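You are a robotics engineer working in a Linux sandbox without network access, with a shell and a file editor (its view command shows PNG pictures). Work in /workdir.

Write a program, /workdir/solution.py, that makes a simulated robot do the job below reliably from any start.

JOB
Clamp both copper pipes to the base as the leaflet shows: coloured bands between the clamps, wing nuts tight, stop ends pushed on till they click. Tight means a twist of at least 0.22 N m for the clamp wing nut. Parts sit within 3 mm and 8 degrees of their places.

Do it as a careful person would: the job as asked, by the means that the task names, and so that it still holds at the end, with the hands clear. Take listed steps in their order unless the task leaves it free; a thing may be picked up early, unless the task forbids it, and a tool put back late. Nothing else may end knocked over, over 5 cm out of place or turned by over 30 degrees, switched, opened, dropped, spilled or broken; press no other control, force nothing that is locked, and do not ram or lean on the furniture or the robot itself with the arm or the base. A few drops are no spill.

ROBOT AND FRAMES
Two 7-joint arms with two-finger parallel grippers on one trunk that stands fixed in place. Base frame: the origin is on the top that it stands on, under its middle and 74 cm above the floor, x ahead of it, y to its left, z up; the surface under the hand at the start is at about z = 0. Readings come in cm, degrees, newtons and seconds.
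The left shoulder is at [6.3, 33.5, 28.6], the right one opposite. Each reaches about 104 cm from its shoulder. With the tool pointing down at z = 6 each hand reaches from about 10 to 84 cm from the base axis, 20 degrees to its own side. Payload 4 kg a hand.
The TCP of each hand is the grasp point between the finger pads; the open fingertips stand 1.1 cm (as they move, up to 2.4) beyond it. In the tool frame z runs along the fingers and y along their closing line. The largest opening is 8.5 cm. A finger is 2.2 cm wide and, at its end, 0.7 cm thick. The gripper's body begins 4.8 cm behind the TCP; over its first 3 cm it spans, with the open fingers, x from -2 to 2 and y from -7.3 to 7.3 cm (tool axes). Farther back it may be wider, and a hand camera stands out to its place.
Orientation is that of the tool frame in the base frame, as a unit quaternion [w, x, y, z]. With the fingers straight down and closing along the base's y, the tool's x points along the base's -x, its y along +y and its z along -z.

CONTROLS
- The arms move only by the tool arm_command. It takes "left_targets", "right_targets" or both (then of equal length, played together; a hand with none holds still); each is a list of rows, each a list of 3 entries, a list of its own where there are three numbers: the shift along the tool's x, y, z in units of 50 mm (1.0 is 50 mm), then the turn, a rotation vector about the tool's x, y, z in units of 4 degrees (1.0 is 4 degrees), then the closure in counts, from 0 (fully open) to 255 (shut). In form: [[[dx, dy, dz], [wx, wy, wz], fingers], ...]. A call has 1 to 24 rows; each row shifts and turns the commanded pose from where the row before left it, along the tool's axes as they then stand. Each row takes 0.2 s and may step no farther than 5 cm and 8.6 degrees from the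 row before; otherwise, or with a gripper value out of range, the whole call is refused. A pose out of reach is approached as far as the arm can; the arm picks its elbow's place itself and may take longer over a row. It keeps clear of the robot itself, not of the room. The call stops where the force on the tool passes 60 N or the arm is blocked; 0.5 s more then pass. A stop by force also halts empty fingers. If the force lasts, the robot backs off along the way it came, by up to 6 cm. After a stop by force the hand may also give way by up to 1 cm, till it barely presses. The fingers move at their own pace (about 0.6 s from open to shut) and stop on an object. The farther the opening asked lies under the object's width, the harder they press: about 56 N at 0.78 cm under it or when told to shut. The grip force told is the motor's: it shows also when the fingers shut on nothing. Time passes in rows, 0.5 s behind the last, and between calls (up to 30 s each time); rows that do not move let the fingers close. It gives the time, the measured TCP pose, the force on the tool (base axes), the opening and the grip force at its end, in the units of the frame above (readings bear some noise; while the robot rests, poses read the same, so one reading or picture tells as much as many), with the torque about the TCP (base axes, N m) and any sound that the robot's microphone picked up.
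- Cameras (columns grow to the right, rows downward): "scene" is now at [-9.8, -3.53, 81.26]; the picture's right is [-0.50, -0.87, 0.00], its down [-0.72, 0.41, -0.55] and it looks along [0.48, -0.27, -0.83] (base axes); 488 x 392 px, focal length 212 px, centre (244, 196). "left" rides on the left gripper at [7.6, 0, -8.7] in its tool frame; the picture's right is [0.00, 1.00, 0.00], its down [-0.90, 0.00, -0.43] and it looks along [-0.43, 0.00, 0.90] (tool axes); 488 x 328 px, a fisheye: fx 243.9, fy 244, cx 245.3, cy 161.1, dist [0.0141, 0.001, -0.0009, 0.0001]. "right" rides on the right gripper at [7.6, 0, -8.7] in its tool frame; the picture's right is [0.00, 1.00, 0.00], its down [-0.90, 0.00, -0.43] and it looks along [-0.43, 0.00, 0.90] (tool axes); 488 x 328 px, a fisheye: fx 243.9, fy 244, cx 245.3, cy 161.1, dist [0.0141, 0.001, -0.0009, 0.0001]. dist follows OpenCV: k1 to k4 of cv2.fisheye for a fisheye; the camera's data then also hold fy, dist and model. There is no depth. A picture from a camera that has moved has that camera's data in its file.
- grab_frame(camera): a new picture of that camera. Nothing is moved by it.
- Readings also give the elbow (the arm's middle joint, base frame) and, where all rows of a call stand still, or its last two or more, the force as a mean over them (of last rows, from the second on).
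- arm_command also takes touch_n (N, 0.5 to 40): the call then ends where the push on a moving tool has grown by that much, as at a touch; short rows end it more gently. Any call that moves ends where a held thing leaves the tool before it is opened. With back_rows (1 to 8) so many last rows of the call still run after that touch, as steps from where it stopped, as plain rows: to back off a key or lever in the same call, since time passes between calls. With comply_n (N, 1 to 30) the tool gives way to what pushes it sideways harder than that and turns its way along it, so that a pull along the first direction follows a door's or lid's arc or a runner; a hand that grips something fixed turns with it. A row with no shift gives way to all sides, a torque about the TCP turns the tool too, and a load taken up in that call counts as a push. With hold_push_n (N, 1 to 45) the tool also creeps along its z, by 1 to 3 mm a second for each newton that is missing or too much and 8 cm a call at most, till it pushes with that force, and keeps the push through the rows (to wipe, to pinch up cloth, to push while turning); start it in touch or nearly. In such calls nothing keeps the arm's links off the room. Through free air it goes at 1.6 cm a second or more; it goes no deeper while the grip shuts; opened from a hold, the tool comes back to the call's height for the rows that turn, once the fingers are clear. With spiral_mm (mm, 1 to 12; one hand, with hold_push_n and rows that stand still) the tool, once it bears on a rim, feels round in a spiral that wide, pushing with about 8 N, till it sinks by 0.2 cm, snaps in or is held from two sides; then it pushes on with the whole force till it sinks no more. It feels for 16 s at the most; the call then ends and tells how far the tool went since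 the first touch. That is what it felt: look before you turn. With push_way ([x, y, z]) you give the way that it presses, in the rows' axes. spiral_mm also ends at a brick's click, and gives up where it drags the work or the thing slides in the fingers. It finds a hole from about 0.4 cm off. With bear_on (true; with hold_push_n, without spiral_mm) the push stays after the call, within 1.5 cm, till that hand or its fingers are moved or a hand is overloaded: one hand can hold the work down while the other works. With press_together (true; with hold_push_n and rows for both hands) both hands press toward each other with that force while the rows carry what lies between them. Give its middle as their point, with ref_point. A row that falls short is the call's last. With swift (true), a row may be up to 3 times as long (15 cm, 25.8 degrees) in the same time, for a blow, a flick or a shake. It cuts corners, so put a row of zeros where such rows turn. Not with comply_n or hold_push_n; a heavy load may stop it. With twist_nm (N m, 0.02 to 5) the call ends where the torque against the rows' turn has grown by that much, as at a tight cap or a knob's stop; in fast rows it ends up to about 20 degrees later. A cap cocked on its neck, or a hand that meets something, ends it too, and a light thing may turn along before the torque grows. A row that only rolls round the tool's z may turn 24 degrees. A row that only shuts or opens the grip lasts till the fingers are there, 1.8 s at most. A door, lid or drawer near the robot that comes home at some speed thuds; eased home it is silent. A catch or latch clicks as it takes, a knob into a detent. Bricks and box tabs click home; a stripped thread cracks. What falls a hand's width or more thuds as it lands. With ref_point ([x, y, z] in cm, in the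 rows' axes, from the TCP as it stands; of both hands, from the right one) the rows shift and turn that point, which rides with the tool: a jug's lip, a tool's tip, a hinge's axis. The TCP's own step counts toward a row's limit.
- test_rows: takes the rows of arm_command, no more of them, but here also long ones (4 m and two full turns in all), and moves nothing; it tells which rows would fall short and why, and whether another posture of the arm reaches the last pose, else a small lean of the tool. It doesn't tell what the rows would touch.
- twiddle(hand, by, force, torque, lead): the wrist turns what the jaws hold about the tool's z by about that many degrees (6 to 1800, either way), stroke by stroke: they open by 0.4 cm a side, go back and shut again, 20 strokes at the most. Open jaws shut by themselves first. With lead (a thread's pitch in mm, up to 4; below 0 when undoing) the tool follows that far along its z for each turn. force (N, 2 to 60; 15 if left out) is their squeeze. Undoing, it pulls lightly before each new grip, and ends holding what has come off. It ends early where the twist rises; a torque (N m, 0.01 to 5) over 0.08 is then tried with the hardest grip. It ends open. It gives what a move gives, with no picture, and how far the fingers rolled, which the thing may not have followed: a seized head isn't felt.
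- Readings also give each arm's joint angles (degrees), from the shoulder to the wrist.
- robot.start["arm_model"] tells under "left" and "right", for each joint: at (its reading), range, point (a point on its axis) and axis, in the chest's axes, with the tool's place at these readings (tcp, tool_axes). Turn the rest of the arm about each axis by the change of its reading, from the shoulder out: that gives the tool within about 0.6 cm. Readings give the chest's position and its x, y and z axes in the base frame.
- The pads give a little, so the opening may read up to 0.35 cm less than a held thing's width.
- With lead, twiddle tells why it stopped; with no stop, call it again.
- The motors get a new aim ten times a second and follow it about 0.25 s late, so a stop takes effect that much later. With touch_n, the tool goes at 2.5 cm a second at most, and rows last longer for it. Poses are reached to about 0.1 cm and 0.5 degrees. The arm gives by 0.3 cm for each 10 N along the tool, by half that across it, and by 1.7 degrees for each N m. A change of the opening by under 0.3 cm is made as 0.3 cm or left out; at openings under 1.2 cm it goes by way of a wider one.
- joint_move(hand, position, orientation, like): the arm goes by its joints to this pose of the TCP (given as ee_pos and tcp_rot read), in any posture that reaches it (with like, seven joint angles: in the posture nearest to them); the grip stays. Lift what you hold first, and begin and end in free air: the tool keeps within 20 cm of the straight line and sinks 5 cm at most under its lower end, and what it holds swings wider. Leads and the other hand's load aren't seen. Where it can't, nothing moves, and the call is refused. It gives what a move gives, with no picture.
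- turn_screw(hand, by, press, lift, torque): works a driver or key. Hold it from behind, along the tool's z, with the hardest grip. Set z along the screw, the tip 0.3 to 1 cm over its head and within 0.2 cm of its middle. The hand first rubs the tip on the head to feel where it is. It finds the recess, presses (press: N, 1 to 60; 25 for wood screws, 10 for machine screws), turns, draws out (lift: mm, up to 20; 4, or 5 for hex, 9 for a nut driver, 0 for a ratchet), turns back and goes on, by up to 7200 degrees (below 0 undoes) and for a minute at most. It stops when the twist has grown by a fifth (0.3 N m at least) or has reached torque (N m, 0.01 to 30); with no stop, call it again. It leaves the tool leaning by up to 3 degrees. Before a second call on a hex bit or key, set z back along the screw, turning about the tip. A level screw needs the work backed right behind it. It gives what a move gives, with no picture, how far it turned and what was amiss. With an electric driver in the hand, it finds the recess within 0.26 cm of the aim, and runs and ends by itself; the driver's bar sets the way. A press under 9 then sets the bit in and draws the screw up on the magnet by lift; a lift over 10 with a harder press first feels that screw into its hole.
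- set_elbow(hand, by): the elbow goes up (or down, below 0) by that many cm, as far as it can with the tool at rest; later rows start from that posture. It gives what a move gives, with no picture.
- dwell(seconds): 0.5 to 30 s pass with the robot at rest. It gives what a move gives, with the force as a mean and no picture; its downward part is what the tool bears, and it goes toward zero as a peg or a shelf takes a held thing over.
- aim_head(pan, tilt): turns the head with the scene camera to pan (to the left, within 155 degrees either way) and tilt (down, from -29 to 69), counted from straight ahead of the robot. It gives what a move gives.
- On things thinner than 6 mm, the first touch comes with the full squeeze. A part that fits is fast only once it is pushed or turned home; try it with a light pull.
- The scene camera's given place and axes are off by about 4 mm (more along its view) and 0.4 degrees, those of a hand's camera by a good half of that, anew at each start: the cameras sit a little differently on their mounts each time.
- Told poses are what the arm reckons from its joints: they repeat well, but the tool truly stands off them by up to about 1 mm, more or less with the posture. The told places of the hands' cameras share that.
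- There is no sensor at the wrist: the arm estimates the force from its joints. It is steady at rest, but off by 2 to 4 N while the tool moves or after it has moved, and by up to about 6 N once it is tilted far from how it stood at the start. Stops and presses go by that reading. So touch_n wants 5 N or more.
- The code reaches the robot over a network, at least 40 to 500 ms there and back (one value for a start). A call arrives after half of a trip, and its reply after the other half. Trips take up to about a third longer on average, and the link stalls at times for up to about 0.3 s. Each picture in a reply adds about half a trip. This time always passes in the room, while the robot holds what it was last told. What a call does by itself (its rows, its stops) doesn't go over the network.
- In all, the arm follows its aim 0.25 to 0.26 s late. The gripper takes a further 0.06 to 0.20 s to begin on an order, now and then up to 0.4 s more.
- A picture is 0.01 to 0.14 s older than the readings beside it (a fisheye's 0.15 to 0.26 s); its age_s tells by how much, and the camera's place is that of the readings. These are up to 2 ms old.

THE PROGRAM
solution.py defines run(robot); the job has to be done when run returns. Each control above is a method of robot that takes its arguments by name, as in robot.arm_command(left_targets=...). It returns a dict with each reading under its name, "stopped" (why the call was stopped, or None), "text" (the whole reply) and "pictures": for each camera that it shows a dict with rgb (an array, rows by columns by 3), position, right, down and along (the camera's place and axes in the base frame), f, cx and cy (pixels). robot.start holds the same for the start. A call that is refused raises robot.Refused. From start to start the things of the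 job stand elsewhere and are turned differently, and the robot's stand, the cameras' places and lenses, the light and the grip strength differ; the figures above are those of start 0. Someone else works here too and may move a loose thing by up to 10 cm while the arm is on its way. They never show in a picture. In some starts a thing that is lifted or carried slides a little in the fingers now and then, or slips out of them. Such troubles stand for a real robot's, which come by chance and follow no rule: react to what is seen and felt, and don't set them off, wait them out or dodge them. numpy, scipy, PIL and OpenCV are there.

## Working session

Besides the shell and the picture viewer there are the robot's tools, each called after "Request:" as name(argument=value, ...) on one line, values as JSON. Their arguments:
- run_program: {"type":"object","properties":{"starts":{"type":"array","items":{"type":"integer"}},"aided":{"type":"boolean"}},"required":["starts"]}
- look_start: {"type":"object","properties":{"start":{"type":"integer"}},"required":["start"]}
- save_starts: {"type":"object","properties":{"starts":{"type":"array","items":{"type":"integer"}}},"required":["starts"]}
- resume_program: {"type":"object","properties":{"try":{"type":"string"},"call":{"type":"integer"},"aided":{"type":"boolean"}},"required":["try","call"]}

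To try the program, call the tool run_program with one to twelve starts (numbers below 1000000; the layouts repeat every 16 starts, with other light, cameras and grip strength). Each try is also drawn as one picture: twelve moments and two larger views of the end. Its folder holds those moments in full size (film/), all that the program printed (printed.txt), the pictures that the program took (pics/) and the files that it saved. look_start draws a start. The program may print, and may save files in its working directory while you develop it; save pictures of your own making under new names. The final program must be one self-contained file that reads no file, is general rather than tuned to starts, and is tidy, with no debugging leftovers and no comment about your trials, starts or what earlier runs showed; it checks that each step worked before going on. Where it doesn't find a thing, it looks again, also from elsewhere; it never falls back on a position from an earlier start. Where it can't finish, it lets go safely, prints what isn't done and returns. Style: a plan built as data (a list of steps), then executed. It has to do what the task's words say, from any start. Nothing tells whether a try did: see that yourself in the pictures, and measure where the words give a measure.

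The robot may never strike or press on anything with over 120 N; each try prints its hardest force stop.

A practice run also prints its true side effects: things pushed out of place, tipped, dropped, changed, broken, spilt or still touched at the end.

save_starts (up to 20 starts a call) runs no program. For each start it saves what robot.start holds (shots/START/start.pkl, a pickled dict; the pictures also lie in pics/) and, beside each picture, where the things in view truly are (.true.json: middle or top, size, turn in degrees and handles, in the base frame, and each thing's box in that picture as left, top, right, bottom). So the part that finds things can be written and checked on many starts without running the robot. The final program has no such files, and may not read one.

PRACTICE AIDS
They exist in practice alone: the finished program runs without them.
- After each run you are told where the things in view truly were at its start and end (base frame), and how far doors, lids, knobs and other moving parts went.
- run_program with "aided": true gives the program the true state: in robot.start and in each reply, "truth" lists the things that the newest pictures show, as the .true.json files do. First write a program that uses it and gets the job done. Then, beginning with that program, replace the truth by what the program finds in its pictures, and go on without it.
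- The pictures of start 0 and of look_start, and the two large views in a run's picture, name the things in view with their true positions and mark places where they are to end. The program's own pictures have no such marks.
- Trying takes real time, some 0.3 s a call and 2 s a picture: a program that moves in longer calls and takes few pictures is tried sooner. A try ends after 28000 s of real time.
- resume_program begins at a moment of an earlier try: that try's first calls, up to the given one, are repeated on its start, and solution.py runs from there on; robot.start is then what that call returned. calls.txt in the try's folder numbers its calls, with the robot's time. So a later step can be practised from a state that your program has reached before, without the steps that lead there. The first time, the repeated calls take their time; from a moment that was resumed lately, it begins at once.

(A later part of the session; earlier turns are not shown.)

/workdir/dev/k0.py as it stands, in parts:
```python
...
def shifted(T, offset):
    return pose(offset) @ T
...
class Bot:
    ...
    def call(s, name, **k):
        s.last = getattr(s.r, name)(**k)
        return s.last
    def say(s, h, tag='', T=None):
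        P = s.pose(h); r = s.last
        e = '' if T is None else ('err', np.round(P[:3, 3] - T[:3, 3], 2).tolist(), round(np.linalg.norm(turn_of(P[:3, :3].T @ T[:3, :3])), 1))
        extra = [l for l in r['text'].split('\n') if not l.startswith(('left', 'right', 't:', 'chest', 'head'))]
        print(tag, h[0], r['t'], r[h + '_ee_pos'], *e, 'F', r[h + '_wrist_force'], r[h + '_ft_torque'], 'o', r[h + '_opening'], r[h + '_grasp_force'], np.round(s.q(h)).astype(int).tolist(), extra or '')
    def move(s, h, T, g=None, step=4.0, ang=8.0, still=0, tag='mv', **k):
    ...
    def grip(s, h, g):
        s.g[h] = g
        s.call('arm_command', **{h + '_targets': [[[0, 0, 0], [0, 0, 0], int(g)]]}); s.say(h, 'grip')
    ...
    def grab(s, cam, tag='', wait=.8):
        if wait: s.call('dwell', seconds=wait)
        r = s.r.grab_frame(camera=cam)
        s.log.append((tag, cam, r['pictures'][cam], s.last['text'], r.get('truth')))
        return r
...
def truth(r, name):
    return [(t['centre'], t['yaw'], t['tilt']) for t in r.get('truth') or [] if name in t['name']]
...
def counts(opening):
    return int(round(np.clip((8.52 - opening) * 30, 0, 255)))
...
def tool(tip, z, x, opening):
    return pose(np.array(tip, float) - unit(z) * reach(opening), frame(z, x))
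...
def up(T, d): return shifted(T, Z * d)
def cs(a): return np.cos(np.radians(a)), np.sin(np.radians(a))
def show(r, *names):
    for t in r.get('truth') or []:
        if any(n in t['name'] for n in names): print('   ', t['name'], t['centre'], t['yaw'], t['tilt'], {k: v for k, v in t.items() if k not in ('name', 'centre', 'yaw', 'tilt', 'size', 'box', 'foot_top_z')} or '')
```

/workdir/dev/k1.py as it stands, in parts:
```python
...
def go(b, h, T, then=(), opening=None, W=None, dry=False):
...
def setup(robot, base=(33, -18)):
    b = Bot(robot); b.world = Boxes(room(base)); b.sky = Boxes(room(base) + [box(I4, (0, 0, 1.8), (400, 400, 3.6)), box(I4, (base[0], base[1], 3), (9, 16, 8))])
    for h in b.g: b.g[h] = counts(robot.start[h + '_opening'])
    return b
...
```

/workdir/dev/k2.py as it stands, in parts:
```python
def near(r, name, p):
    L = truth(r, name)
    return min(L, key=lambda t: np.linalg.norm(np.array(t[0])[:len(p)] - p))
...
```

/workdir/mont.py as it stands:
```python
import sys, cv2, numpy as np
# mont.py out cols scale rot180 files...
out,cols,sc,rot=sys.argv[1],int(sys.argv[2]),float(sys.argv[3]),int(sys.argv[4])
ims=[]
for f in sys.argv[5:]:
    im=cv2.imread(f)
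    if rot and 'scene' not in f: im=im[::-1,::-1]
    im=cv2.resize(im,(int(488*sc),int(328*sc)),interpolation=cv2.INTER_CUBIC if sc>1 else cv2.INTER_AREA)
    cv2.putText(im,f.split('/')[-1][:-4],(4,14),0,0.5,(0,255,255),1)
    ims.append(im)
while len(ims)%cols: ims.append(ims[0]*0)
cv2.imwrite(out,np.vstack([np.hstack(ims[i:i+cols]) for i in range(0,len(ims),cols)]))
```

Request:
resume_program(try="020_start0", call=316, aided=true)

```text
start 0: the program ran to its end; ended at 578 s after 68 calls; force stops 0; side effects: cl red is still touched; cl red end is still touched; picture: runs/021_start0/film.png
truly, at the start (base frame, cm): clamp shell middle [12.1, -13.3, 0.9], turned 170.0 degrees; clamp shell middle [21.2, 11.6, 0.9], turned -66.0 degrees; clamp cover plate middle [28.6, 2.2, 0.5], turned -2.0 degrees; clamp shell middle [33.4, -55.0, 0.9], turned -123.0 degrees; clamp shell middle [15.3, -42.8, 0.9], turned -63.0 degrees; clamp cover plate middle [20.8, -18.2, 0.5], turned 31.0 degrees; red banded pipe middle [45.6, -2.4, 1.9], turned -96.0 degrees; blue banded pipe middle [47.8, -38.0, 1.9], turned -110.0 degrees; clamp wing nut middle [34.5, 6.7, 0.6], turned -150.0 degrees; clamp wing nut middle [32.3, -43.1, 0.6], turned 5.0 degrees; pipe stop end middle [14.6, -5.9, 1.5], turned 73.0 degrees; pipe stop end middle [17.3, -29.1, 1.5], turned 124.0 degrees; blue pipe holder middle [47.7, -38.3, 0.8], turned -110.0 degrees; red pipe holder middle [45.6, -2.1, 0.8], turned -96.0 degrees; grey parts bin middle [64.0, -66.0, 3.0], turned -90.0 degrees; pipe run leaflet middle [67.2, -21.6, 13.3], turned -94.0 degrees
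truly, at the end (base frame, cm): clamp shell middle [33.0, -12.5, 1.7], turned -89.0 degrees; clamp shell middle [33.0, -12.6, 3.5], turned -90.0 degrees; clamp cover plate middle [33.0, -12.6, 4.2], turned -90.0 degrees; clamp shell middle [33.1, -24.6, 3.5], turned 91.0 degrees; clamp cover plate middle [33.0, -24.5, 4.3], turned 91.0 degrees; red banded pipe middle [31.2, -16.5, 2.6], turned 70.0 degrees; blue banded pipe middle [34.8, -20.5, 2.6], turned -108.0 degrees; clamp wing nut middle [32.3, -43.1, 0.6], turned 5.0 degrees; pipe stop end middle [31.1, -3.0, 2.6], turned -71.0 degrees; pipe stop end middle [17.3, -29.1, 1.5], turned 124.0 degrees; clamp base middle [33.0, -18.5, 2.8], turned -90.0 degrees; red pipe holder middle [45.6, -2.1, 0.8], turned -96.0 degrees; blue pipe holder middle [47.7, -38.3, 0.8], turned -110.0 degrees; pipe run leaflet middle [67.2, -21.6, 13.3], turned -94.0 degrees
.6] -54.0 90 
    pipe stop end [17.3, -29.1, 1.5] 124.0 90 
grip r 537.0 [24.97, -62.0, 30.0] F [0.3, 0.6, -2.6] [0.05, 0.06, -0.12] o 0.77 0.1 [-53, 6, 5, 101, -1, 72, -122] 
jump[-57, 24, -49, 135, 3, 32, -82] r 540.3 [31.09, -32.49, 11.56] err [-0.04, 0.01, 0.03] 0.2 F [1.5, -2.1, -0.3] [0.32, 0.32, -0.08] o 0.77 0.0 [-58, 25, -50, 135, 4, 32, -83] 
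mv r 541.5 [31.08, -32.46, 3.51] err [-0.05, 0.04, -0.02] 0.1 F [-1.1, 0.2, 1.7] [0.08, -0.04, -0.11] o 0.77 0.1 [-43, 37, -33, 140, 13, 13, -88] 
mv r 545.5 [31.1, -31.92, 3.49] err [-0.03, -0.42, -0.04] 0.2 F [-0.7, -1.2, 1.4] [0.12, -0.16, -0.08] o 0.77 0.2 [-42, 37, -32, 140, 12, 12, -88] ["stopped in row 9 (right hand): the force on the tool changed by as much as was asked; the commanded pose now lies on the row's line, as far along as the tool got"]
    red banded pipe [31.1, -15.9, 2.6] 62.0 90 
    clamp base [33.0, -18.0, 2.8] -90.0 0 
0 [31.09, 0.22, 3.9] [0.6, 0.2, 0.6] -1.2 [31.1, 0.2, 2.6] -15.9 None None
1 [31.1, -0.01, 3.91] [1.3, 0.2, 0.3] -1.1 [31.1, 0.0, 2.6] -15.9 None None
2 [31.11, -0.32, 3.91] [0.5, 1.2, 0.5] -1.2 [31.1, -0.3, 2.6] -15.9 None None
3 [31.1, -0.55, 3.93] [0.5, 1.2, 0.6] -1.2 [31.1, -0.5, 2.6] -15.9 None None
4 [31.09, -0.83, 3.93] [-0.4, 2.4, 0.1] -1.3 [31.1, -0.8, 2.6] -15.9 None None
5 [31.09, -0.87, 3.94] [-0.1, 4.7, 0.7] -1.2 [31.1, -0.9, 2.6] -15.9 None None
6 [31.07, -0.94, 3.93] [-0.6, 8.3, 1.7] -1.5 [31.1, -0.9, 2.6] -15.9 None None
7 [31.09, -1.02, 3.93] [-1.3, 11.1, 2.6] -1.9 [31.1, -1.0, 2.6] -15.9 None None
8 [31.09, -1.37, 3.93] [-0.6, 8.9, 1.9] -2.1 [31.1, -1.4, 2.6] -15.9 None None
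9 [31.09, -1.62, 3.93] [-0.4, 9.8, 2.0] -2.3 [31.1, -1.6, 2.6] -15.9 None None
10 [31.09, -1.64, 3.94] [-1.1, 13.7, 3.3] -2.7 [31.1, -1.6, 2.6] -15.9 None None
11 [31.1, -1.73, 3.94] [-1.5, 16.6, 3.9] -3.1 [31.1, -1.7, 2.6] -15.9 None None
12 [31.11, -1.76, 3.94] [-2.1, 19.6, 5.1] -3.7 [31.1, -1.7, 2.6] -16.0 None None
13 [31.12, -1.87, 3.93] [-2.5, 21.2, 5.8] -5.3 [31.1, -1.8, 2.6] -16.0 None None
14 [31.1, -1.97, 3.96] [-1.8, 23.5, 6.3] -6.5 [31.1, -1.9, 2.6] -16.1 None None
15 [31.12, -2.09, 3.95] [-1.9, 24.9, 6.6] -8.0 [31.1, -2.1, 2.6] -16.2 None None
16 [31.11, -2.21, 3.95] [-2.4, 28.2, 7.9] -10.0 [31.1, -2.2, 2.6] -16.3 None None
17 [31.13, -2.28, 3.95] [-2.2, 30.5, 8.9] -11.6 [31.1, -2.3, 2.6] -16.4 None None
18 [31.11, -2.42, 3.94] [-2.8, 32.9, 9.8] -14.0 [31.1, -2.4, 2.6] -16.5 None None
19 [31.11, -2.87, 3.94] [-2.2, 28.8, 9.1] -15.3 [31.1, -2.9, 2.6] -16.5 None None
```

```bash
cd /workdir; d=$(ls -d runs/* | tail -1); cut -c1-135 $d/printed.txt | head -26; python3 mont.py v/a.png 3 1 1 $(ls $d/pics/*left.png $d/pics/*right.png)
```

```text
grip l 508.5 [32.89, -12.02, 7.57] F [-0.4, 0.1, 1.3] [-0.08, 0.04, 0.1] o 5.17 0.2 [63, 43, 6, 88, -5, 49, 16] 
mv l 509.6 [32.98, -12.14, 15.63] err [0.09, -0.12, 0.06] 1.3 F [-0.1, -0.1, -0.1] [-0.08, 0.12, -0.01] o 5.17 0.1 [63, 37, 7, 83, -5, 
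jump[78, 27, 1, 112, -1, 42, -150] l 518.9 [14.57, -5.93, 11.87] err [-0.03, -0.03, 0.01] 0.4 F [-0.1, 0.6, 1.0] [0.05, 0.05, 0.1] o 5.
grip l 519.9 [14.57, -5.93, 11.86] F [0.2, 0.2, 1.0] [0.04, 0.17, 0.02] o 4.56 0.0 [80, 26, 3, 112, -1, 42, -149] 
mv l 522.5 [14.65, -5.88, 4.83] err [0.05, 0.02, -0.03] 0.2 F [-0.1, 1.2, 0.4] [-0.21, 0.19, 0.15] o 4.56 0.1 [79, 35, 2, 115, -3, 30, 
exact0 l 523.8 [14.59, -5.9, 2.85] err [-0.01, 0.0, -0.01] 0.2 F [-0.8, 0.2, 0.3] [-0.05, 0.04, 0.02] o 4.56 0.1 [79, 38, 2, 116, -3, 2
grip l 525.5 [14.59, -5.89, 2.86] F [-0.9, 0.2, 0.3] [-0.05, 0.04, 0.02] o 3.04 55.7 [79, 38, 2, 116, -3, 27, -148] 
mv l 526.9 [14.59, -5.89, 12.87] err [-0.01, 0.01, 0.01] 0.2 F [0.3, -0.9, 0.4] [0.13, 0.15, 0.01] o 3.04 55.9 [80, 25, 4, 111, -2, 44,
jump[53, 28, 1, 109, -1, 43, -141] l 530.5 [31.18, 0.44, 11.94] err [0.05, 0.04, -0.01] 0.2 F [-0.7, 0.8, 1.4] [-0.18, 0.01, 0.06] o 3.
mv l 531.5 [31.12, 0.45, 3.93] err [-0.01, 0.05, -0.02] 0.2 F [0.0, -0.4, 0.8] [0.09, 0.04, 0.03] o 3.04 56.0 [54, 37, 2, 113, -2, 30, 
exact1 l 534.0 [31.12, 0.44, 3.93] err [-0.01, 0.04, -0.02] 0.2 F [0.2, -0.7, 0.5] [0.11, 0.13, 0.13] o 3.04 55.6 [54, 37, 2, 113, -2, 
    red banded pipe [31.1, -15.9, 2.6] 78.0 90 
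    pipe stop end [31.1, 0.4, 2.6] -54.0 90 
    pipe stop end [17.3, -29.1, 1.5] 124.0 90 
grip r 537.0 [24.97, -62.0, 30.0] F [0.3, 0.6, -2.6] [0.05, 0.06, -0.12] o 0.77 0.1 [-53, 6, 5, 101, -1, 72, -122] 
jump[-57, 24, -49, 135, 3, 32, -82] r 540.3 [31.09, -32.49, 11.56] err [-0.04, 0.01, 0.03] 0.2 F [1.5, -2.1, -0.3] [0.32, 0.32, -0.08] 
mv r 541.5 [31.08, -32.46, 3.51] err [-0.05, 0.04, -0.02] 0.1 F [-1.1, 0.2, 1.7] [0.08, -0.04, -0.11] o 0.77 0.1 [-43, 37, -33, 140, 13
mv r 545.5 [31.1, -31.92, 3.49] err [-0.03, -0.42, -0.04] 0.2 F [-0.7, -1.2, 1.4] [0.12, -0.16, -0.08] o 0.77 0.2 [-42, 37, -32, 140, 1
    red banded pipe [31.1, -15.9, 2.6] 62.0 90 
    clamp base [33.0, -18.0, 2.8] -90.0 0 
0 [31.09, 0.22, 3.9] [0.6, 0.2, 0.6] -1.2 [31.1, 0.2, 2.6] -15.9 None None
1 [31.1, -0.01, 3.91] [1.3, 0.2, 0.3] -1.1 [31.1, 0.0, 2.6] -15.9 None None
2 [31.11, -0.32, 3.91] [0.5, 1.2, 0.5] -1.2 [31.1, -0.3, 2.6] -15.9 None None
3 [31.1, -0.55, 3.93] [0.5, 1.2, 0.6] -1.2 [31.1, -0.5, 2.6] -15.9 None None
4 [31.09, -0.83, 3.93] [-0.4, 2.4, 0.1] -1.3 [31.1, -0.8, 2.6] -15.9 None None
5 [31.09, -0.87, 3.94] [-0.1, 4.7, 0.7] -1.2 [31.1, -0.9, 2.6] -15.9 None None
```

View /workdir/v/a.png

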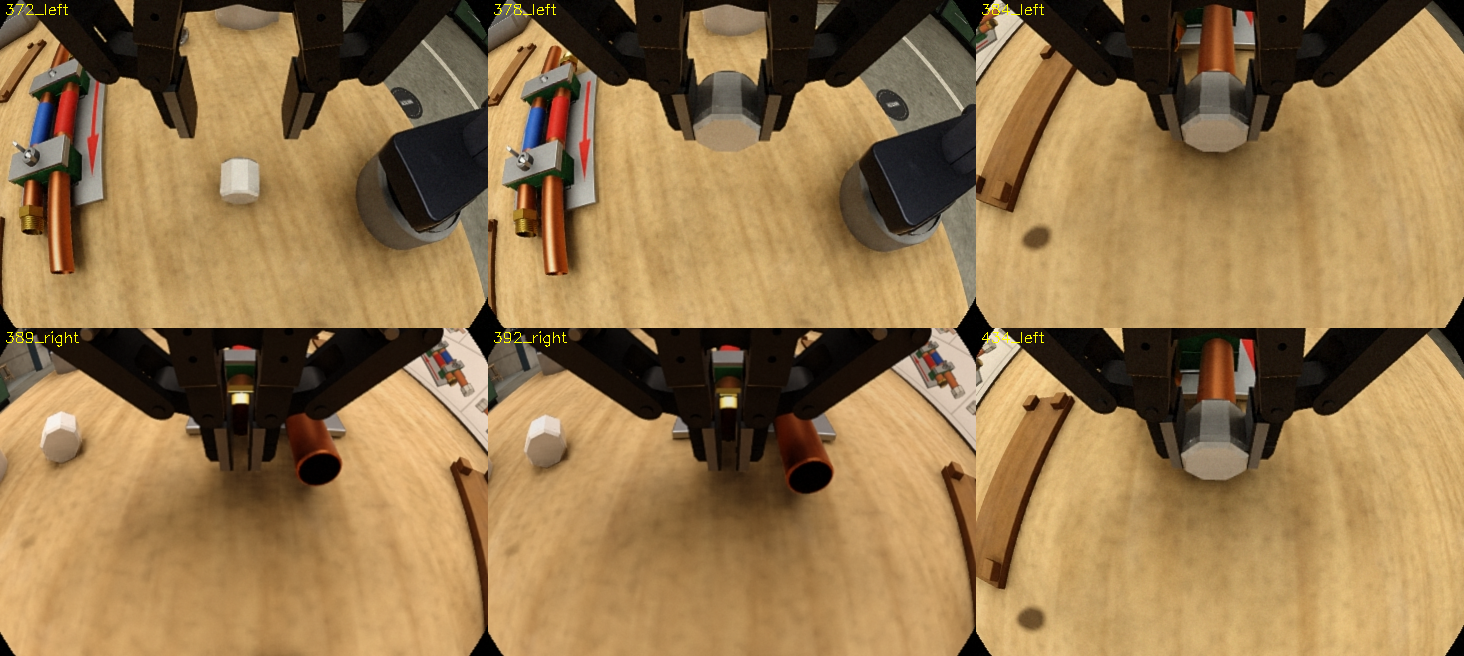

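```bash
cd /workdir; tail -3 runs/021_start0/calls.txt; cat > dev/e14.py <<'E'
def run(robot):
    b = setup(robot); h = 'left'; b.g[h] = 255
    for k in range(8):
        b.move(h, shifted(b.aim[h], -Y * .25), still=2, tag=''); r = b.last
        g = b.grab('scene', wait=0)
        print(k, r['left_ee_pos'], r['left_wrist_force'], r['right_wrist_force'][1], near(g, 'stop', [31, -1])[0], truth(g, 'red b')[0][0][1], [l for l in r['text'].split('\n') if not l.startswith(('left', 'right', 't:', 'chest', 'head'))])
        if r['left_wrist_force'][1] > 50 or r['stopped']: break
    print([k for k in r if not k.startswith(('left', 'right'))])
E
cat dev/model.py dev/k0.py dev/k1.py dev/k2.py dev/e14.py > solution.py
```

```text
382 575.8 s grab_frame
383 577.3 s dwell
384 577.4 s grab_frame
```

Request:
resume_program(try="021_start0", call=383, aided=true)

```text
start 0: the program ran to its end; ended at 589 s after 16 calls; force stops 0; side effects: cl red is still touched; cl red end is still touched; picture: runs/022_start0/film.png
truly, at the start (base frame, cm): clamp shell middle [12.1, -13.3, 0.9], turned 170.0 degrees; clamp shell middle [21.2, 11.6, 0.9], turned -66.0 degrees; clamp cover plate middle [28.6, 2.2, 0.5], turned -2.0 degrees; clamp shell middle [33.4, -55.0, 0.9], turned -123.0 degrees; clamp shell middle [15.3, -42.8, 0.9], turned -63.0 degrees; clamp cover plate middle [20.8, -18.2, 0.5], turned 31.0 degrees; red banded pipe middle [45.6, -2.4, 1.9], turned -96.0 degrees; blue banded pipe middle [47.8, -38.0, 1.9], turned -110.0 degrees; clamp wing nut middle [34.5, 6.7, 0.6], turned -150.0 degrees; clamp wing nut middle [32.3, -43.1, 0.6], turned 5.0 degrees; pipe stop end middle [14.6, -5.9, 1.5], turned 73.0 degrees; pipe stop end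 middle [17.3, -29.1, 1.5], turned 124.0 degrees; blue pipe holder middle [47.7, -38.3, 0.8], turned -110.0 degrees; red pipe holder middle [45.6, -2.1, 0.8], turned -96.0 degrees; grey parts bin middle [64.0, -66.0, 3.0], turned -90.0 degrees; pipe run leaflet middle [67.2, -21.6, 13.3], turned -94.0 degrees
truly, at the end (base frame, cm): clamp shell middle [32.9, -12.8, 1.7], turned -89.0 degrees; clamp shell middle [32.9, -12.9, 3.5], turned -89.0 degrees; clamp cover plate middle [33.0, -12.9, 4.2], turned -89.0 degrees; clamp shell middle [33.2, -24.9, 1.7], turned -89.0 degrees; clamp shell middle [33.2, -24.9, 3.5], turned 92.0 degrees; clamp cover plate middle [33.2, -24.8, 4.3], turned 92.0 degrees; red banded pipe middle [31.2, -16.9, 2.6], turned 18.0 degrees; blue banded pipe middle [34.9, -20.8, 2.6], turned -107.0 degrees; clamp wing nut middle [33.0, -12.8, 5.8], turned 140.0 degrees; clamp wing nut middle [32.3, -43.1, 0.6], turned 5.0 degrees; pipe stop end middle [17.3, -29.1, 1.5], turned 124.0 degrees; clamp base middle [33.1, -18.8, 2.8], turned -89.0 degrees; red pipe holder middle [45.6, -2.1, 0.8], turned -96.0 degrees; blue pipe holder middle [47.7, -38.3, 0.8], turned -110.0 degrees; pipe run leaflet middle [67.2, -21.6, 13.3], turned -94.0 degrees
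0 [31.07, -3.05, 3.92] [-1.9, 30.8, 10.7] -15.7 [31.1, -3.0, 2.6] -16.5 []
1 [31.07, -3.06, 3.92] [-2.0, 34.6, 11.8] -16.1 [31.1, -3.0, 2.6] -16.5 []
2 [31.12, -3.21, 3.93] [-2.0, 36.1, 12.0] -19.0 [31.1, -3.2, 2.6] -16.7 []
3 [31.11, -3.24, 3.92] [-0.6, 37.6, 11.9] -19.2 [31.1, -3.2, 2.6] -16.7 []
4 [31.1, -3.3, 3.91] [0.4, 38.5, 12.0] -20.4 [31.1, -3.2, 2.6] -16.7 []
5 [31.08, -3.34, 3.91] [0.9, 38.9, 11.8] -21.4 [31.0, -3.3, 2.6] -16.8 []
6 [31.01, -3.44, 3.91] [1.9, 39.6, 9.9] -23.3 [31.0, -3.4, 2.6] -16.9 []
7 [31.0, -3.49, 3.91] [3.0, 40.3, 9.5] -24.2 [31.0, -3.4, 2.6] -16.9 []
['stopped', 'text', 't', 'chest position', 'chest axes', 'head pan, tilt', 'truth', 'pictures']
```

```bash
cd /workdir; awk '$2>544 && $2<550' runs/021_start0/calls.txt; python3 - <<'E'
s=open('dev/k0.py').read()
s=s.replace("""        s.last = getattr(s.r, name)(**k)
""","""        s.last = getattr(s.r, name)(**k)
        if 'heard' in s.last['text']: print('HEARD', name, s.last['t'], s.last.get('heard'), [l for l in s.last['text'].split('\\n') if 'heard' in l])
""").replace("""        s.log.append((tag,""","""        if 'heard' in r.get('text', ''): print('HEARD grab', r['text'])
        s.log.append((tag,""")
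open('dev/k0.py','w').write(s)
E
cat > dev/e14.py <<'E'
def run(robot):
    b = setup(robot); h = 'left'; b.g[h] = 255
    def tell():
        r = b.last; g = b.grab('scene', wait=0)
        print(r['right_wrist_force'], r['right_ee_pos'], near(g, 'stop', [31, -1])[0], truth(g, 'red b')[0][0][1])
    for n in (20, 25, 10):
        b.move(h, shifted(b.aim[h], -Y * 4), step=.25, touch_n=n); tell()
        b.call('dwell', seconds=.5); b.say(h, 'dwell')
E
cat dev/model.py dev/k0.py dev/k1.py dev/k2.py dev/e14.py > solution.py
```

```text
340 545.5 s arm_command
341 546.9 s dwell
342 547.0 s grab_frame
343 548.3 s arm_command
344 548.4 s grab_frame
345 549.8 s arm_command
346 549.9 s grab_frame
```

Request:
resume_program(try="021_start0", call=341, aided=true)

```text
start 0: the program ran to its end; ended at 558 s after 9 calls; force stops 0; side effects: cl red is still touched; cl red end is still touched; picture: runs/023_start0/film.png
truly, at the start (base frame, cm): clamp shell middle [12.1, -13.3, 0.9], turned 170.0 degrees; clamp shell middle [21.2, 11.6, 0.9], turned -66.0 degrees; clamp cover plate middle [28.6, 2.2, 0.5], turned -2.0 degrees; clamp shell middle [33.4, -55.0, 0.9], turned -123.0 degrees; clamp shell middle [15.3, -42.8, 0.9], turned -63.0 degrees; clamp cover plate middle [20.8, -18.2, 0.5], turned 31.0 degrees; red banded pipe middle [45.6, -2.4, 1.9], turned -96.0 degrees; blue banded pipe middle [47.8, -38.0, 1.9], turned -110.0 degrees; clamp wing nut middle [34.5, 6.7, 0.6], turned -150.0 degrees; clamp wing nut middle [32.3, -43.1, 0.6], turned 5.0 degrees; pipe stop end middle [14.6, -5.9, 1.5], turned 73.0 degrees; pipe stop end middle [17.3, -29.1, 1.5], turned 124.0 degrees; blue pipe holder middle [47.7, -38.3, 0.8], turned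 -110.0 degrees; red pipe holder middle [45.6, -2.1, 0.8], turned -96.0 degrees; grey parts bin middle [64.0, -66.0, 3.0], turned -90.0 degrees; pipe run leaflet middle [67.2, -21.6, 13.3], turned -94.0 degrees
truly, at the end (base frame, cm): clamp shell middle [32.9, -12.3, 1.7], turned -90.0 degrees; clamp shell middle [32.9, -12.3, 3.5], turned -90.0 degrees; clamp cover plate middle [33.0, -12.4, 4.2], turned -90.0 degrees; clamp shell middle [33.0, -24.3, 1.7], turned -90.0 degrees; clamp shell middle [33.0, -24.3, 3.5], turned 90.0 degrees; clamp cover plate middle [33.0, -24.3, 4.3], turned 90.0 degrees; red banded pipe middle [31.1, -16.2, 2.6], turned 98.0 degrees; blue banded pipe middle [34.8, -20.3, 2.6], turned -118.0 degrees; clamp wing nut middle [33.0, -12.3, 5.8], turned 140.0 degrees; clamp wing nut middle [32.3, -43.1, 0.6], turned 5.0 degrees; pipe stop end middle [17.3, -29.1, 1.5], turned 124.0 degrees; clamp base middle [33.0, -18.3, 2.8], turned -90.0 degrees; red pipe holder middle [45.6, -2.1, 0.8], turned -96.0 degrees; blue pipe holder middle [47.7, -38.3, 0.8], turned -110.0 degrees; pipe run leaflet middle [67.2, -21.6, 13.3], turned -94.0 degrees
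mv l 550.4 [31.1, -1.74, 3.93] err [0.02, 1.83, 0.01] 0.5 F [-0.7, 0.6, 0.2] [-0.01, 0.13, 0.05] o 3.04 56.0 [56, 39, 3, 109, -3, 33, -142] ["stopped in row 14 (left hand): the force on the tool changed by as much as was asked; the commanded pose now lies on the row's line, as far along as the tool got"]
[-0.8, -2.7, 0.9] [31.11, -31.97, 3.51] [31.1, -1.7, 2.6] -16.0
dwell l 551.7 [31.1, -1.73, 3.93] F [-0.9, 0.3, 0.0] [-0.05, 0.14, 0.05] o 3.04 55.5 [56, 39, 3, 109, -3, 33, -142] 
mv l 554.1 [31.09, -2.03, 3.94] err [-0.01, 3.71, 0.01] 0.3 F [-1.6, 0.4, -0.3] [0.02, 0.08, 0.09] o 3.04 55.5 [57, 39, 3, 108, -3, 34, -141] ["stopped in row 9 (left hand): the force on the tool changed by as much as was asked; the commanded pose now lies on the row's line, as far along as the tool got"]
[-0.2, -1.9, 1.0] [31.13, -32.18, 3.51] [31.1, -2.0, 2.6] -16.2
dwell l 555.5 [31.09, -2.0, 3.93] F [-1.8, -2.0, -0.6] [-0.1, 0.1, 0.15] o 3.04 55.7 [56, 39, 3, 109, -4, 33, -141] 
mv l 556.9 [31.09, -2.0, 3.93] err [0.0, 4.03, -0.01] 0.6 F [-1.4, 0.1, -0.1] [-0.05, 0.08, 0.09] o 3.04 55.4 [56, 39, 3, 109, -4, 33, -141] ["stopped in row 4 (left hand): the force on the tool changed by as much as was asked; the commanded pose now lies on the row's line, as far along as the tool got"]
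[-0.2, -0.1, 1.6] [31.13, -32.19, 3.5] [31.1, -2.0, 2.6] -16.2
dwell l 558.3 [31.09, -2.0, 3.93] F [-1.1, 0.4, -0.2] [-0.08, 0.06, 0.1] o 3.04 55.6 [56, 39, 3, 109, -4, 33, -141]
```

```bash
cd /workdir; cat > dev/e14.py <<'E'
def run(robot):
    b = setup(robot); h = 'left'; b.g[h] = 255
    def tell():
        r = b.last; g = b.grab('scene', wait=0)
        print(r['right_wrist_force'], r['right_ee_pos'], truth(g, 'stop')[0], truth(g, 'red b')[0][0][1])
    S = b.aim[h]
    b.move(h, shifted(S, -Y * 5.3), step=.25, still=2); tell()
    b.call('dwell', seconds=.5); b.say(h, 'dwell')
    b.move(h, shifted(S, -Y * 2.9), step=.5); b.grip(h, counts(4.5)); b.move(h, up(b.aim[h], 8)); r = b.grab(h); show(r, 'stop', 'red b')
    c, s = cs(45); e = near(r, 'stop', [31, -2])[0]
    b.grip(h, counts(.6))
    P = tool([e[0], e[1] + 1.4 + .3 + 1.1 * c, 2.2], -Z * c - Y * s, Z, 0)
    go(b, h, up(P, 7), [P]); b.move(h, P); b.grab(h)
    for k in range(6):
        b.move(h, shifted(b.aim[h], -Y * .6), step=.2, still=2); tell()
        if b.last['stopped'] or b.last['left_wrist_force'][1] > 50: break
    b.grab(h)
E
cat dev/model.py dev/k0.py dev/k1.py dev/k2.py dev/e14.py > solution.py
```

```text
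(no output)
```

Request:
resume_program(try="021_start0", call=341, aided=true)

```text
start 0: the program ran to its end; ended at 584 s after 28 calls; force stops 0; side effects: cl red is still touched; cl red end is still touched; picture: runs/024_start0/film.png
truly, at the start (base frame, cm): clamp shell middle [12.1, -13.3, 0.9], turned 170.0 degrees; clamp shell middle [21.2, 11.6, 0.9], turned -66.0 degrees; clamp cover plate middle [28.6, 2.2, 0.5], turned -2.0 degrees; clamp shell middle [33.4, -55.0, 0.9], turned -123.0 degrees; clamp shell middle [15.3, -42.8, 0.9], turned -63.0 degrees; clamp cover plate middle [20.8, -18.2, 0.5], turned 31.0 degrees; red banded pipe middle [45.6, -2.4, 1.9], turned -96.0 degrees; blue banded pipe middle [47.8, -38.0, 1.9], turned -110.0 degrees; clamp wing nut middle [34.5, 6.7, 0.6], turned -150.0 degrees; clamp wing nut middle [32.3, -43.1, 0.6], turned 5.0 degrees; pipe stop end middle [14.6, -5.9, 1.5], turned 73.0 degrees; pipe stop end middle [17.3, -29.1, 1.5], turned 124.0 degrees; blue pipe holder middle [47.7, -38.3, 0.8], turned -110.0 degrees; red pipe holder middle [45.6, -2.1, 0.8], turned -96.0 degrees; grey parts bin middle [64.0, -66.0, 3.0], turned -90.0 degrees; pipe run leaflet middle [67.2, -21.6, 13.3], turned -94.0 degrees
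truly, at the end (base frame, cm): clamp shell middle [33.1, -13.4, 1.7], turned -89.0 degrees; clamp shell middle [33.1, -13.4, 3.5], turned -89.0 degrees; clamp cover plate middle [33.2, -13.5, 4.2], turned -90.0 degrees; clamp shell middle [33.3, -25.4, 1.7], turned -89.0 degrees; clamp shell middle [33.3, -25.4, 3.5], turned 91.0 degrees; clamp cover plate middle [33.2, -25.4, 4.3], turned 91.0 degrees; red banded pipe middle [31.4, -17.3, 2.6], turned 54.0 degrees; blue banded pipe middle [35.0, -21.4, 2.6], turned -113.0 degrees; clamp wing nut middle [33.2, -13.3, 5.8], turned 140.0 degrees; clamp wing nut middle [32.3, -43.1, 0.6], turned 5.0 degrees; pipe stop end middle [31.3, -3.8, 2.6], turned 12.0 degrees; pipe stop end middle [17.3, -29.1, 1.5], turned 124.0 degrees; clamp base middle [33.2, -19.3, 2.8], turned -89.0 degrees; red pipe holder middle [45.6, -2.1, 0.8], turned -96.0 degrees; blue pipe holder middle [47.7, -38.3, 0.8], turned -110.0 degrees; pipe run leaflet middle [67.2, -21.6, 13.3], turned -94.0 degrees
 37, -143] 
mv l 555.3 [31.16, -2.63, 3.9] err [0.08, -0.16, -0.02] 0.1 F [0.5, -2.7, 0.1] [0.02, 0.17, 0.11] o 3.04 55.5 [57, 39, 3, 108, -4, 33, -142] 
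grip l 556.3 [31.1, -2.5, 3.93] F [-0.2, 0.2, 1.0] [-0.09, 0.03, 0.06] o 4.44 0.1 [57, 39, 3, 108, -3, 33, -141] 
mv l 557.4 [31.13, -2.46, 11.89] err [0.05, 0.01, -0.03] 0.2 F [0.0, -0.4, 0.8] [0.07, 0.05, 0.06] o 4.44 0.1 [58, 30, 4, 105, -3, 45, -142] 
    red banded pipe [31.2, -16.1, 2.6] 84.0 90 
    pipe stop end [31.1, -2.6, 2.6] -39.0 90 
    pipe stop end [17.3, -29.1, 1.5] 124.0 90 
grip l 560.2 [31.12, -2.44, 11.89] F [0.1, -0.5, 1.2] [0.05, 0.06, 0.09] o 0.48 0.2 [58, 30, 4, 105, -3, 46, -142] 
jump[-2, 28, -40, 114, 63, 58, -96] l 564.5 [51.12, 28.26, 18.63] err [0.05, 0.02, -0.03] 0.2 F [0.5, -0.9, 1.3] [-0.07, 0.3, 0.08] o 0.48 0.0 [-3, 28, -40, 114, 64, 58, -96] 
jump[-25, 62, -73, 138, 122, 19, -50] l 568.1 [31.08, 1.62, 10.94] err [-0.02, 0.02, 0.02] 0.2 F [-1.7, 0.5, 0.7] [-0.05, -0.15, 0.15] o 0.48 0.0 [-25, 63, -74, 138, 120, 20, -48] 
mv l 569.1 [31.09, 1.63, 3.86] err [-0.01, 0.03, -0.06] 0.4 F [-1.5, -0.2, 1.1] [0.05, -0.17, 0.29] o 0.48 0.0 [-24, 80, -70, 138, 133, 32, -48] 
mv l 572.4 [31.05, 1.26, 3.88] err [-0.05, 0.26, -0.04] 0.4 F [-2.4, 6.1, 2.6] [0.16, -0.15, 0.32] o 0.15 1.2 [-23, 80, -70, 138, 133, 32, -48] 
[-0.3, -5.1, 0.4] [31.18, -32.1, 3.48] ([31.1, -2.6, 2.6], -29.0, 90) -16.1
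mv l 574.2 [31.04, 1.21, 3.92] err [-0.06, 0.81, 0.0] 0.7 F [-2.7, 18.7, 5.5] [0.2, -0.14, 0.31] o 0.15 1.5 [-22, 80, -70, 138, 132, 33, -49] 
[-0.6, -5.5, 0.4] [31.18, -32.12, 3.48] ([31.1, -2.6, 2.6], -26.0, 90) -16.1
mv l 576.1 [31.06, 0.89, 3.89] err [-0.04, 1.09, -0.03] 0.9 F [-3.5, 25.1, 6.7] [0.21, -0.14, 0.44] o 0.15 1.9 [-22, 80, -71, 138, 132, 33, -49] 
[-0.2, -11.2, 0.3] [31.2, -32.38, 3.51] ([31.2, -2.9, 2.6], 42.0, 90) -16.4
mv l 577.9 [31.08, 0.57, 3.92] err [-0.02, 1.37, 0.0] 1.1 F [-4.0, 33.4, 8.2] [0.29, -0.24, 0.26] o 0.15 1.2 [-21, 80, -71, 138, 132, 34, -50] 
[-0.7, -17.1, -0.3] [31.29, -32.65, 3.51] ([31.2, -3.2, 2.6], 30.0, 90) -16.7
mv l 580.0 [31.13, 0.24, 3.94] err [0.03, 1.64, 0.02] 1.4 F [-2.8, 38.8, 9.2] [0.48, -0.05, 0.17] o 0.12 1.1 [-20, 80, -71, 138, 131, 34, -50] 
[-1.2, -24.8, -0.7] [31.36, -32.96, 3.5] ([31.2, -3.5, 2.6], 11.0, 90) -17.0
mv l 582.0 [31.14, -0.02, 3.93] err [0.04, 1.98, 0.01] 1.7 F [-4.0, 47.2, 11.3] [0.48, -0.09, 0.27] o 0.12 1.3 [-20, 80, -72, 137, 131, 35, -50] 
[-1.4, -31.5, -1.9] [31.46, -33.22, 3.52] ([31.3, -3.8, 2.6], 12.0, 90) -17.3
```

```bash
cd /workdir; d=$(ls -d runs/* | tail -1); cut -c1-175 $d/printed.txt | head -12; python3 mont.py v/a.png 3 1 1 $(ls $d/pics/*left.png)
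```

```text
HEARD arm_command 552.3 snap ['heard: snap']
mv l 552.3 [31.11, -2.96, 3.93] err [0.03, 1.91, 0.01] 2.1 F [-1.9, 32.1, 11.1] [0.01, 0.03, -0.01] o 3.04 56.4 [58, 40, 4, 105, -3, 37, -143] ['heard: snap']
[-1.8, -12.3, -0.1] [31.22, -32.42, 3.5] ([31.1, -2.9, 2.6], -71.0, 88) -16.4
dwell l 553.6 [31.11, -2.97, 3.93] F [-2.0, 32.0, 11.0] [-0.01, 0.03, -0.02] o 3.04 55.7 [58, 40, 4, 106, -3, 37, -143] 
mv l 555.3 [31.16, -2.63, 3.9] err [0.08, -0.16, -0.02] 0.1 F [0.5, -2.7, 0.1] [0.02, 0.17, 0.11] o 3.04 55.5 [57, 39, 3, 108, -4, 33, -142] 
grip l 556.3 [31.1, -2.5, 3.93] F [-0.2, 0.2, 1.0] [-0.09, 0.03, 0.06] o 4.44 0.1 [57, 39, 3, 108, -3, 33, -141] 
mv l 557.4 [31.13, -2.46, 11.89] err [0.05, 0.01, -0.03] 0.2 F [0.0, -0.4, 0.8] [0.07, 0.05, 0.06] o 4.44 0.1 [58, 30, 4, 105, -3, 45, -142] 
    red banded pipe [31.2, -16.1, 2.6] 84.0 90 
    pipe stop end [31.1, -2.6, 2.6] -39.0 90 
    pipe stop end [17.3, -29.1, 1.5] 124.0 90 
grip l 560.2 [31.12, -2.44, 11.89] F [0.1, -0.5, 1.2] [0.05, 0.06, 0.09] o 0.48 0.2 [58, 30, 4, 105, -3, 46, -142] 
jump[-2, 28, -40, 114, 63, 58, -96] l 564.5 [51.12, 28.26, 18.63] err [0.05, 0.02, -0.03] 0.2 F [0.5, -0.9, 1.3] [-0.07, 0.3, 0.08] o 0.48 0.0 [-3, 28, -40, 114, 64, 58, -96] 
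```

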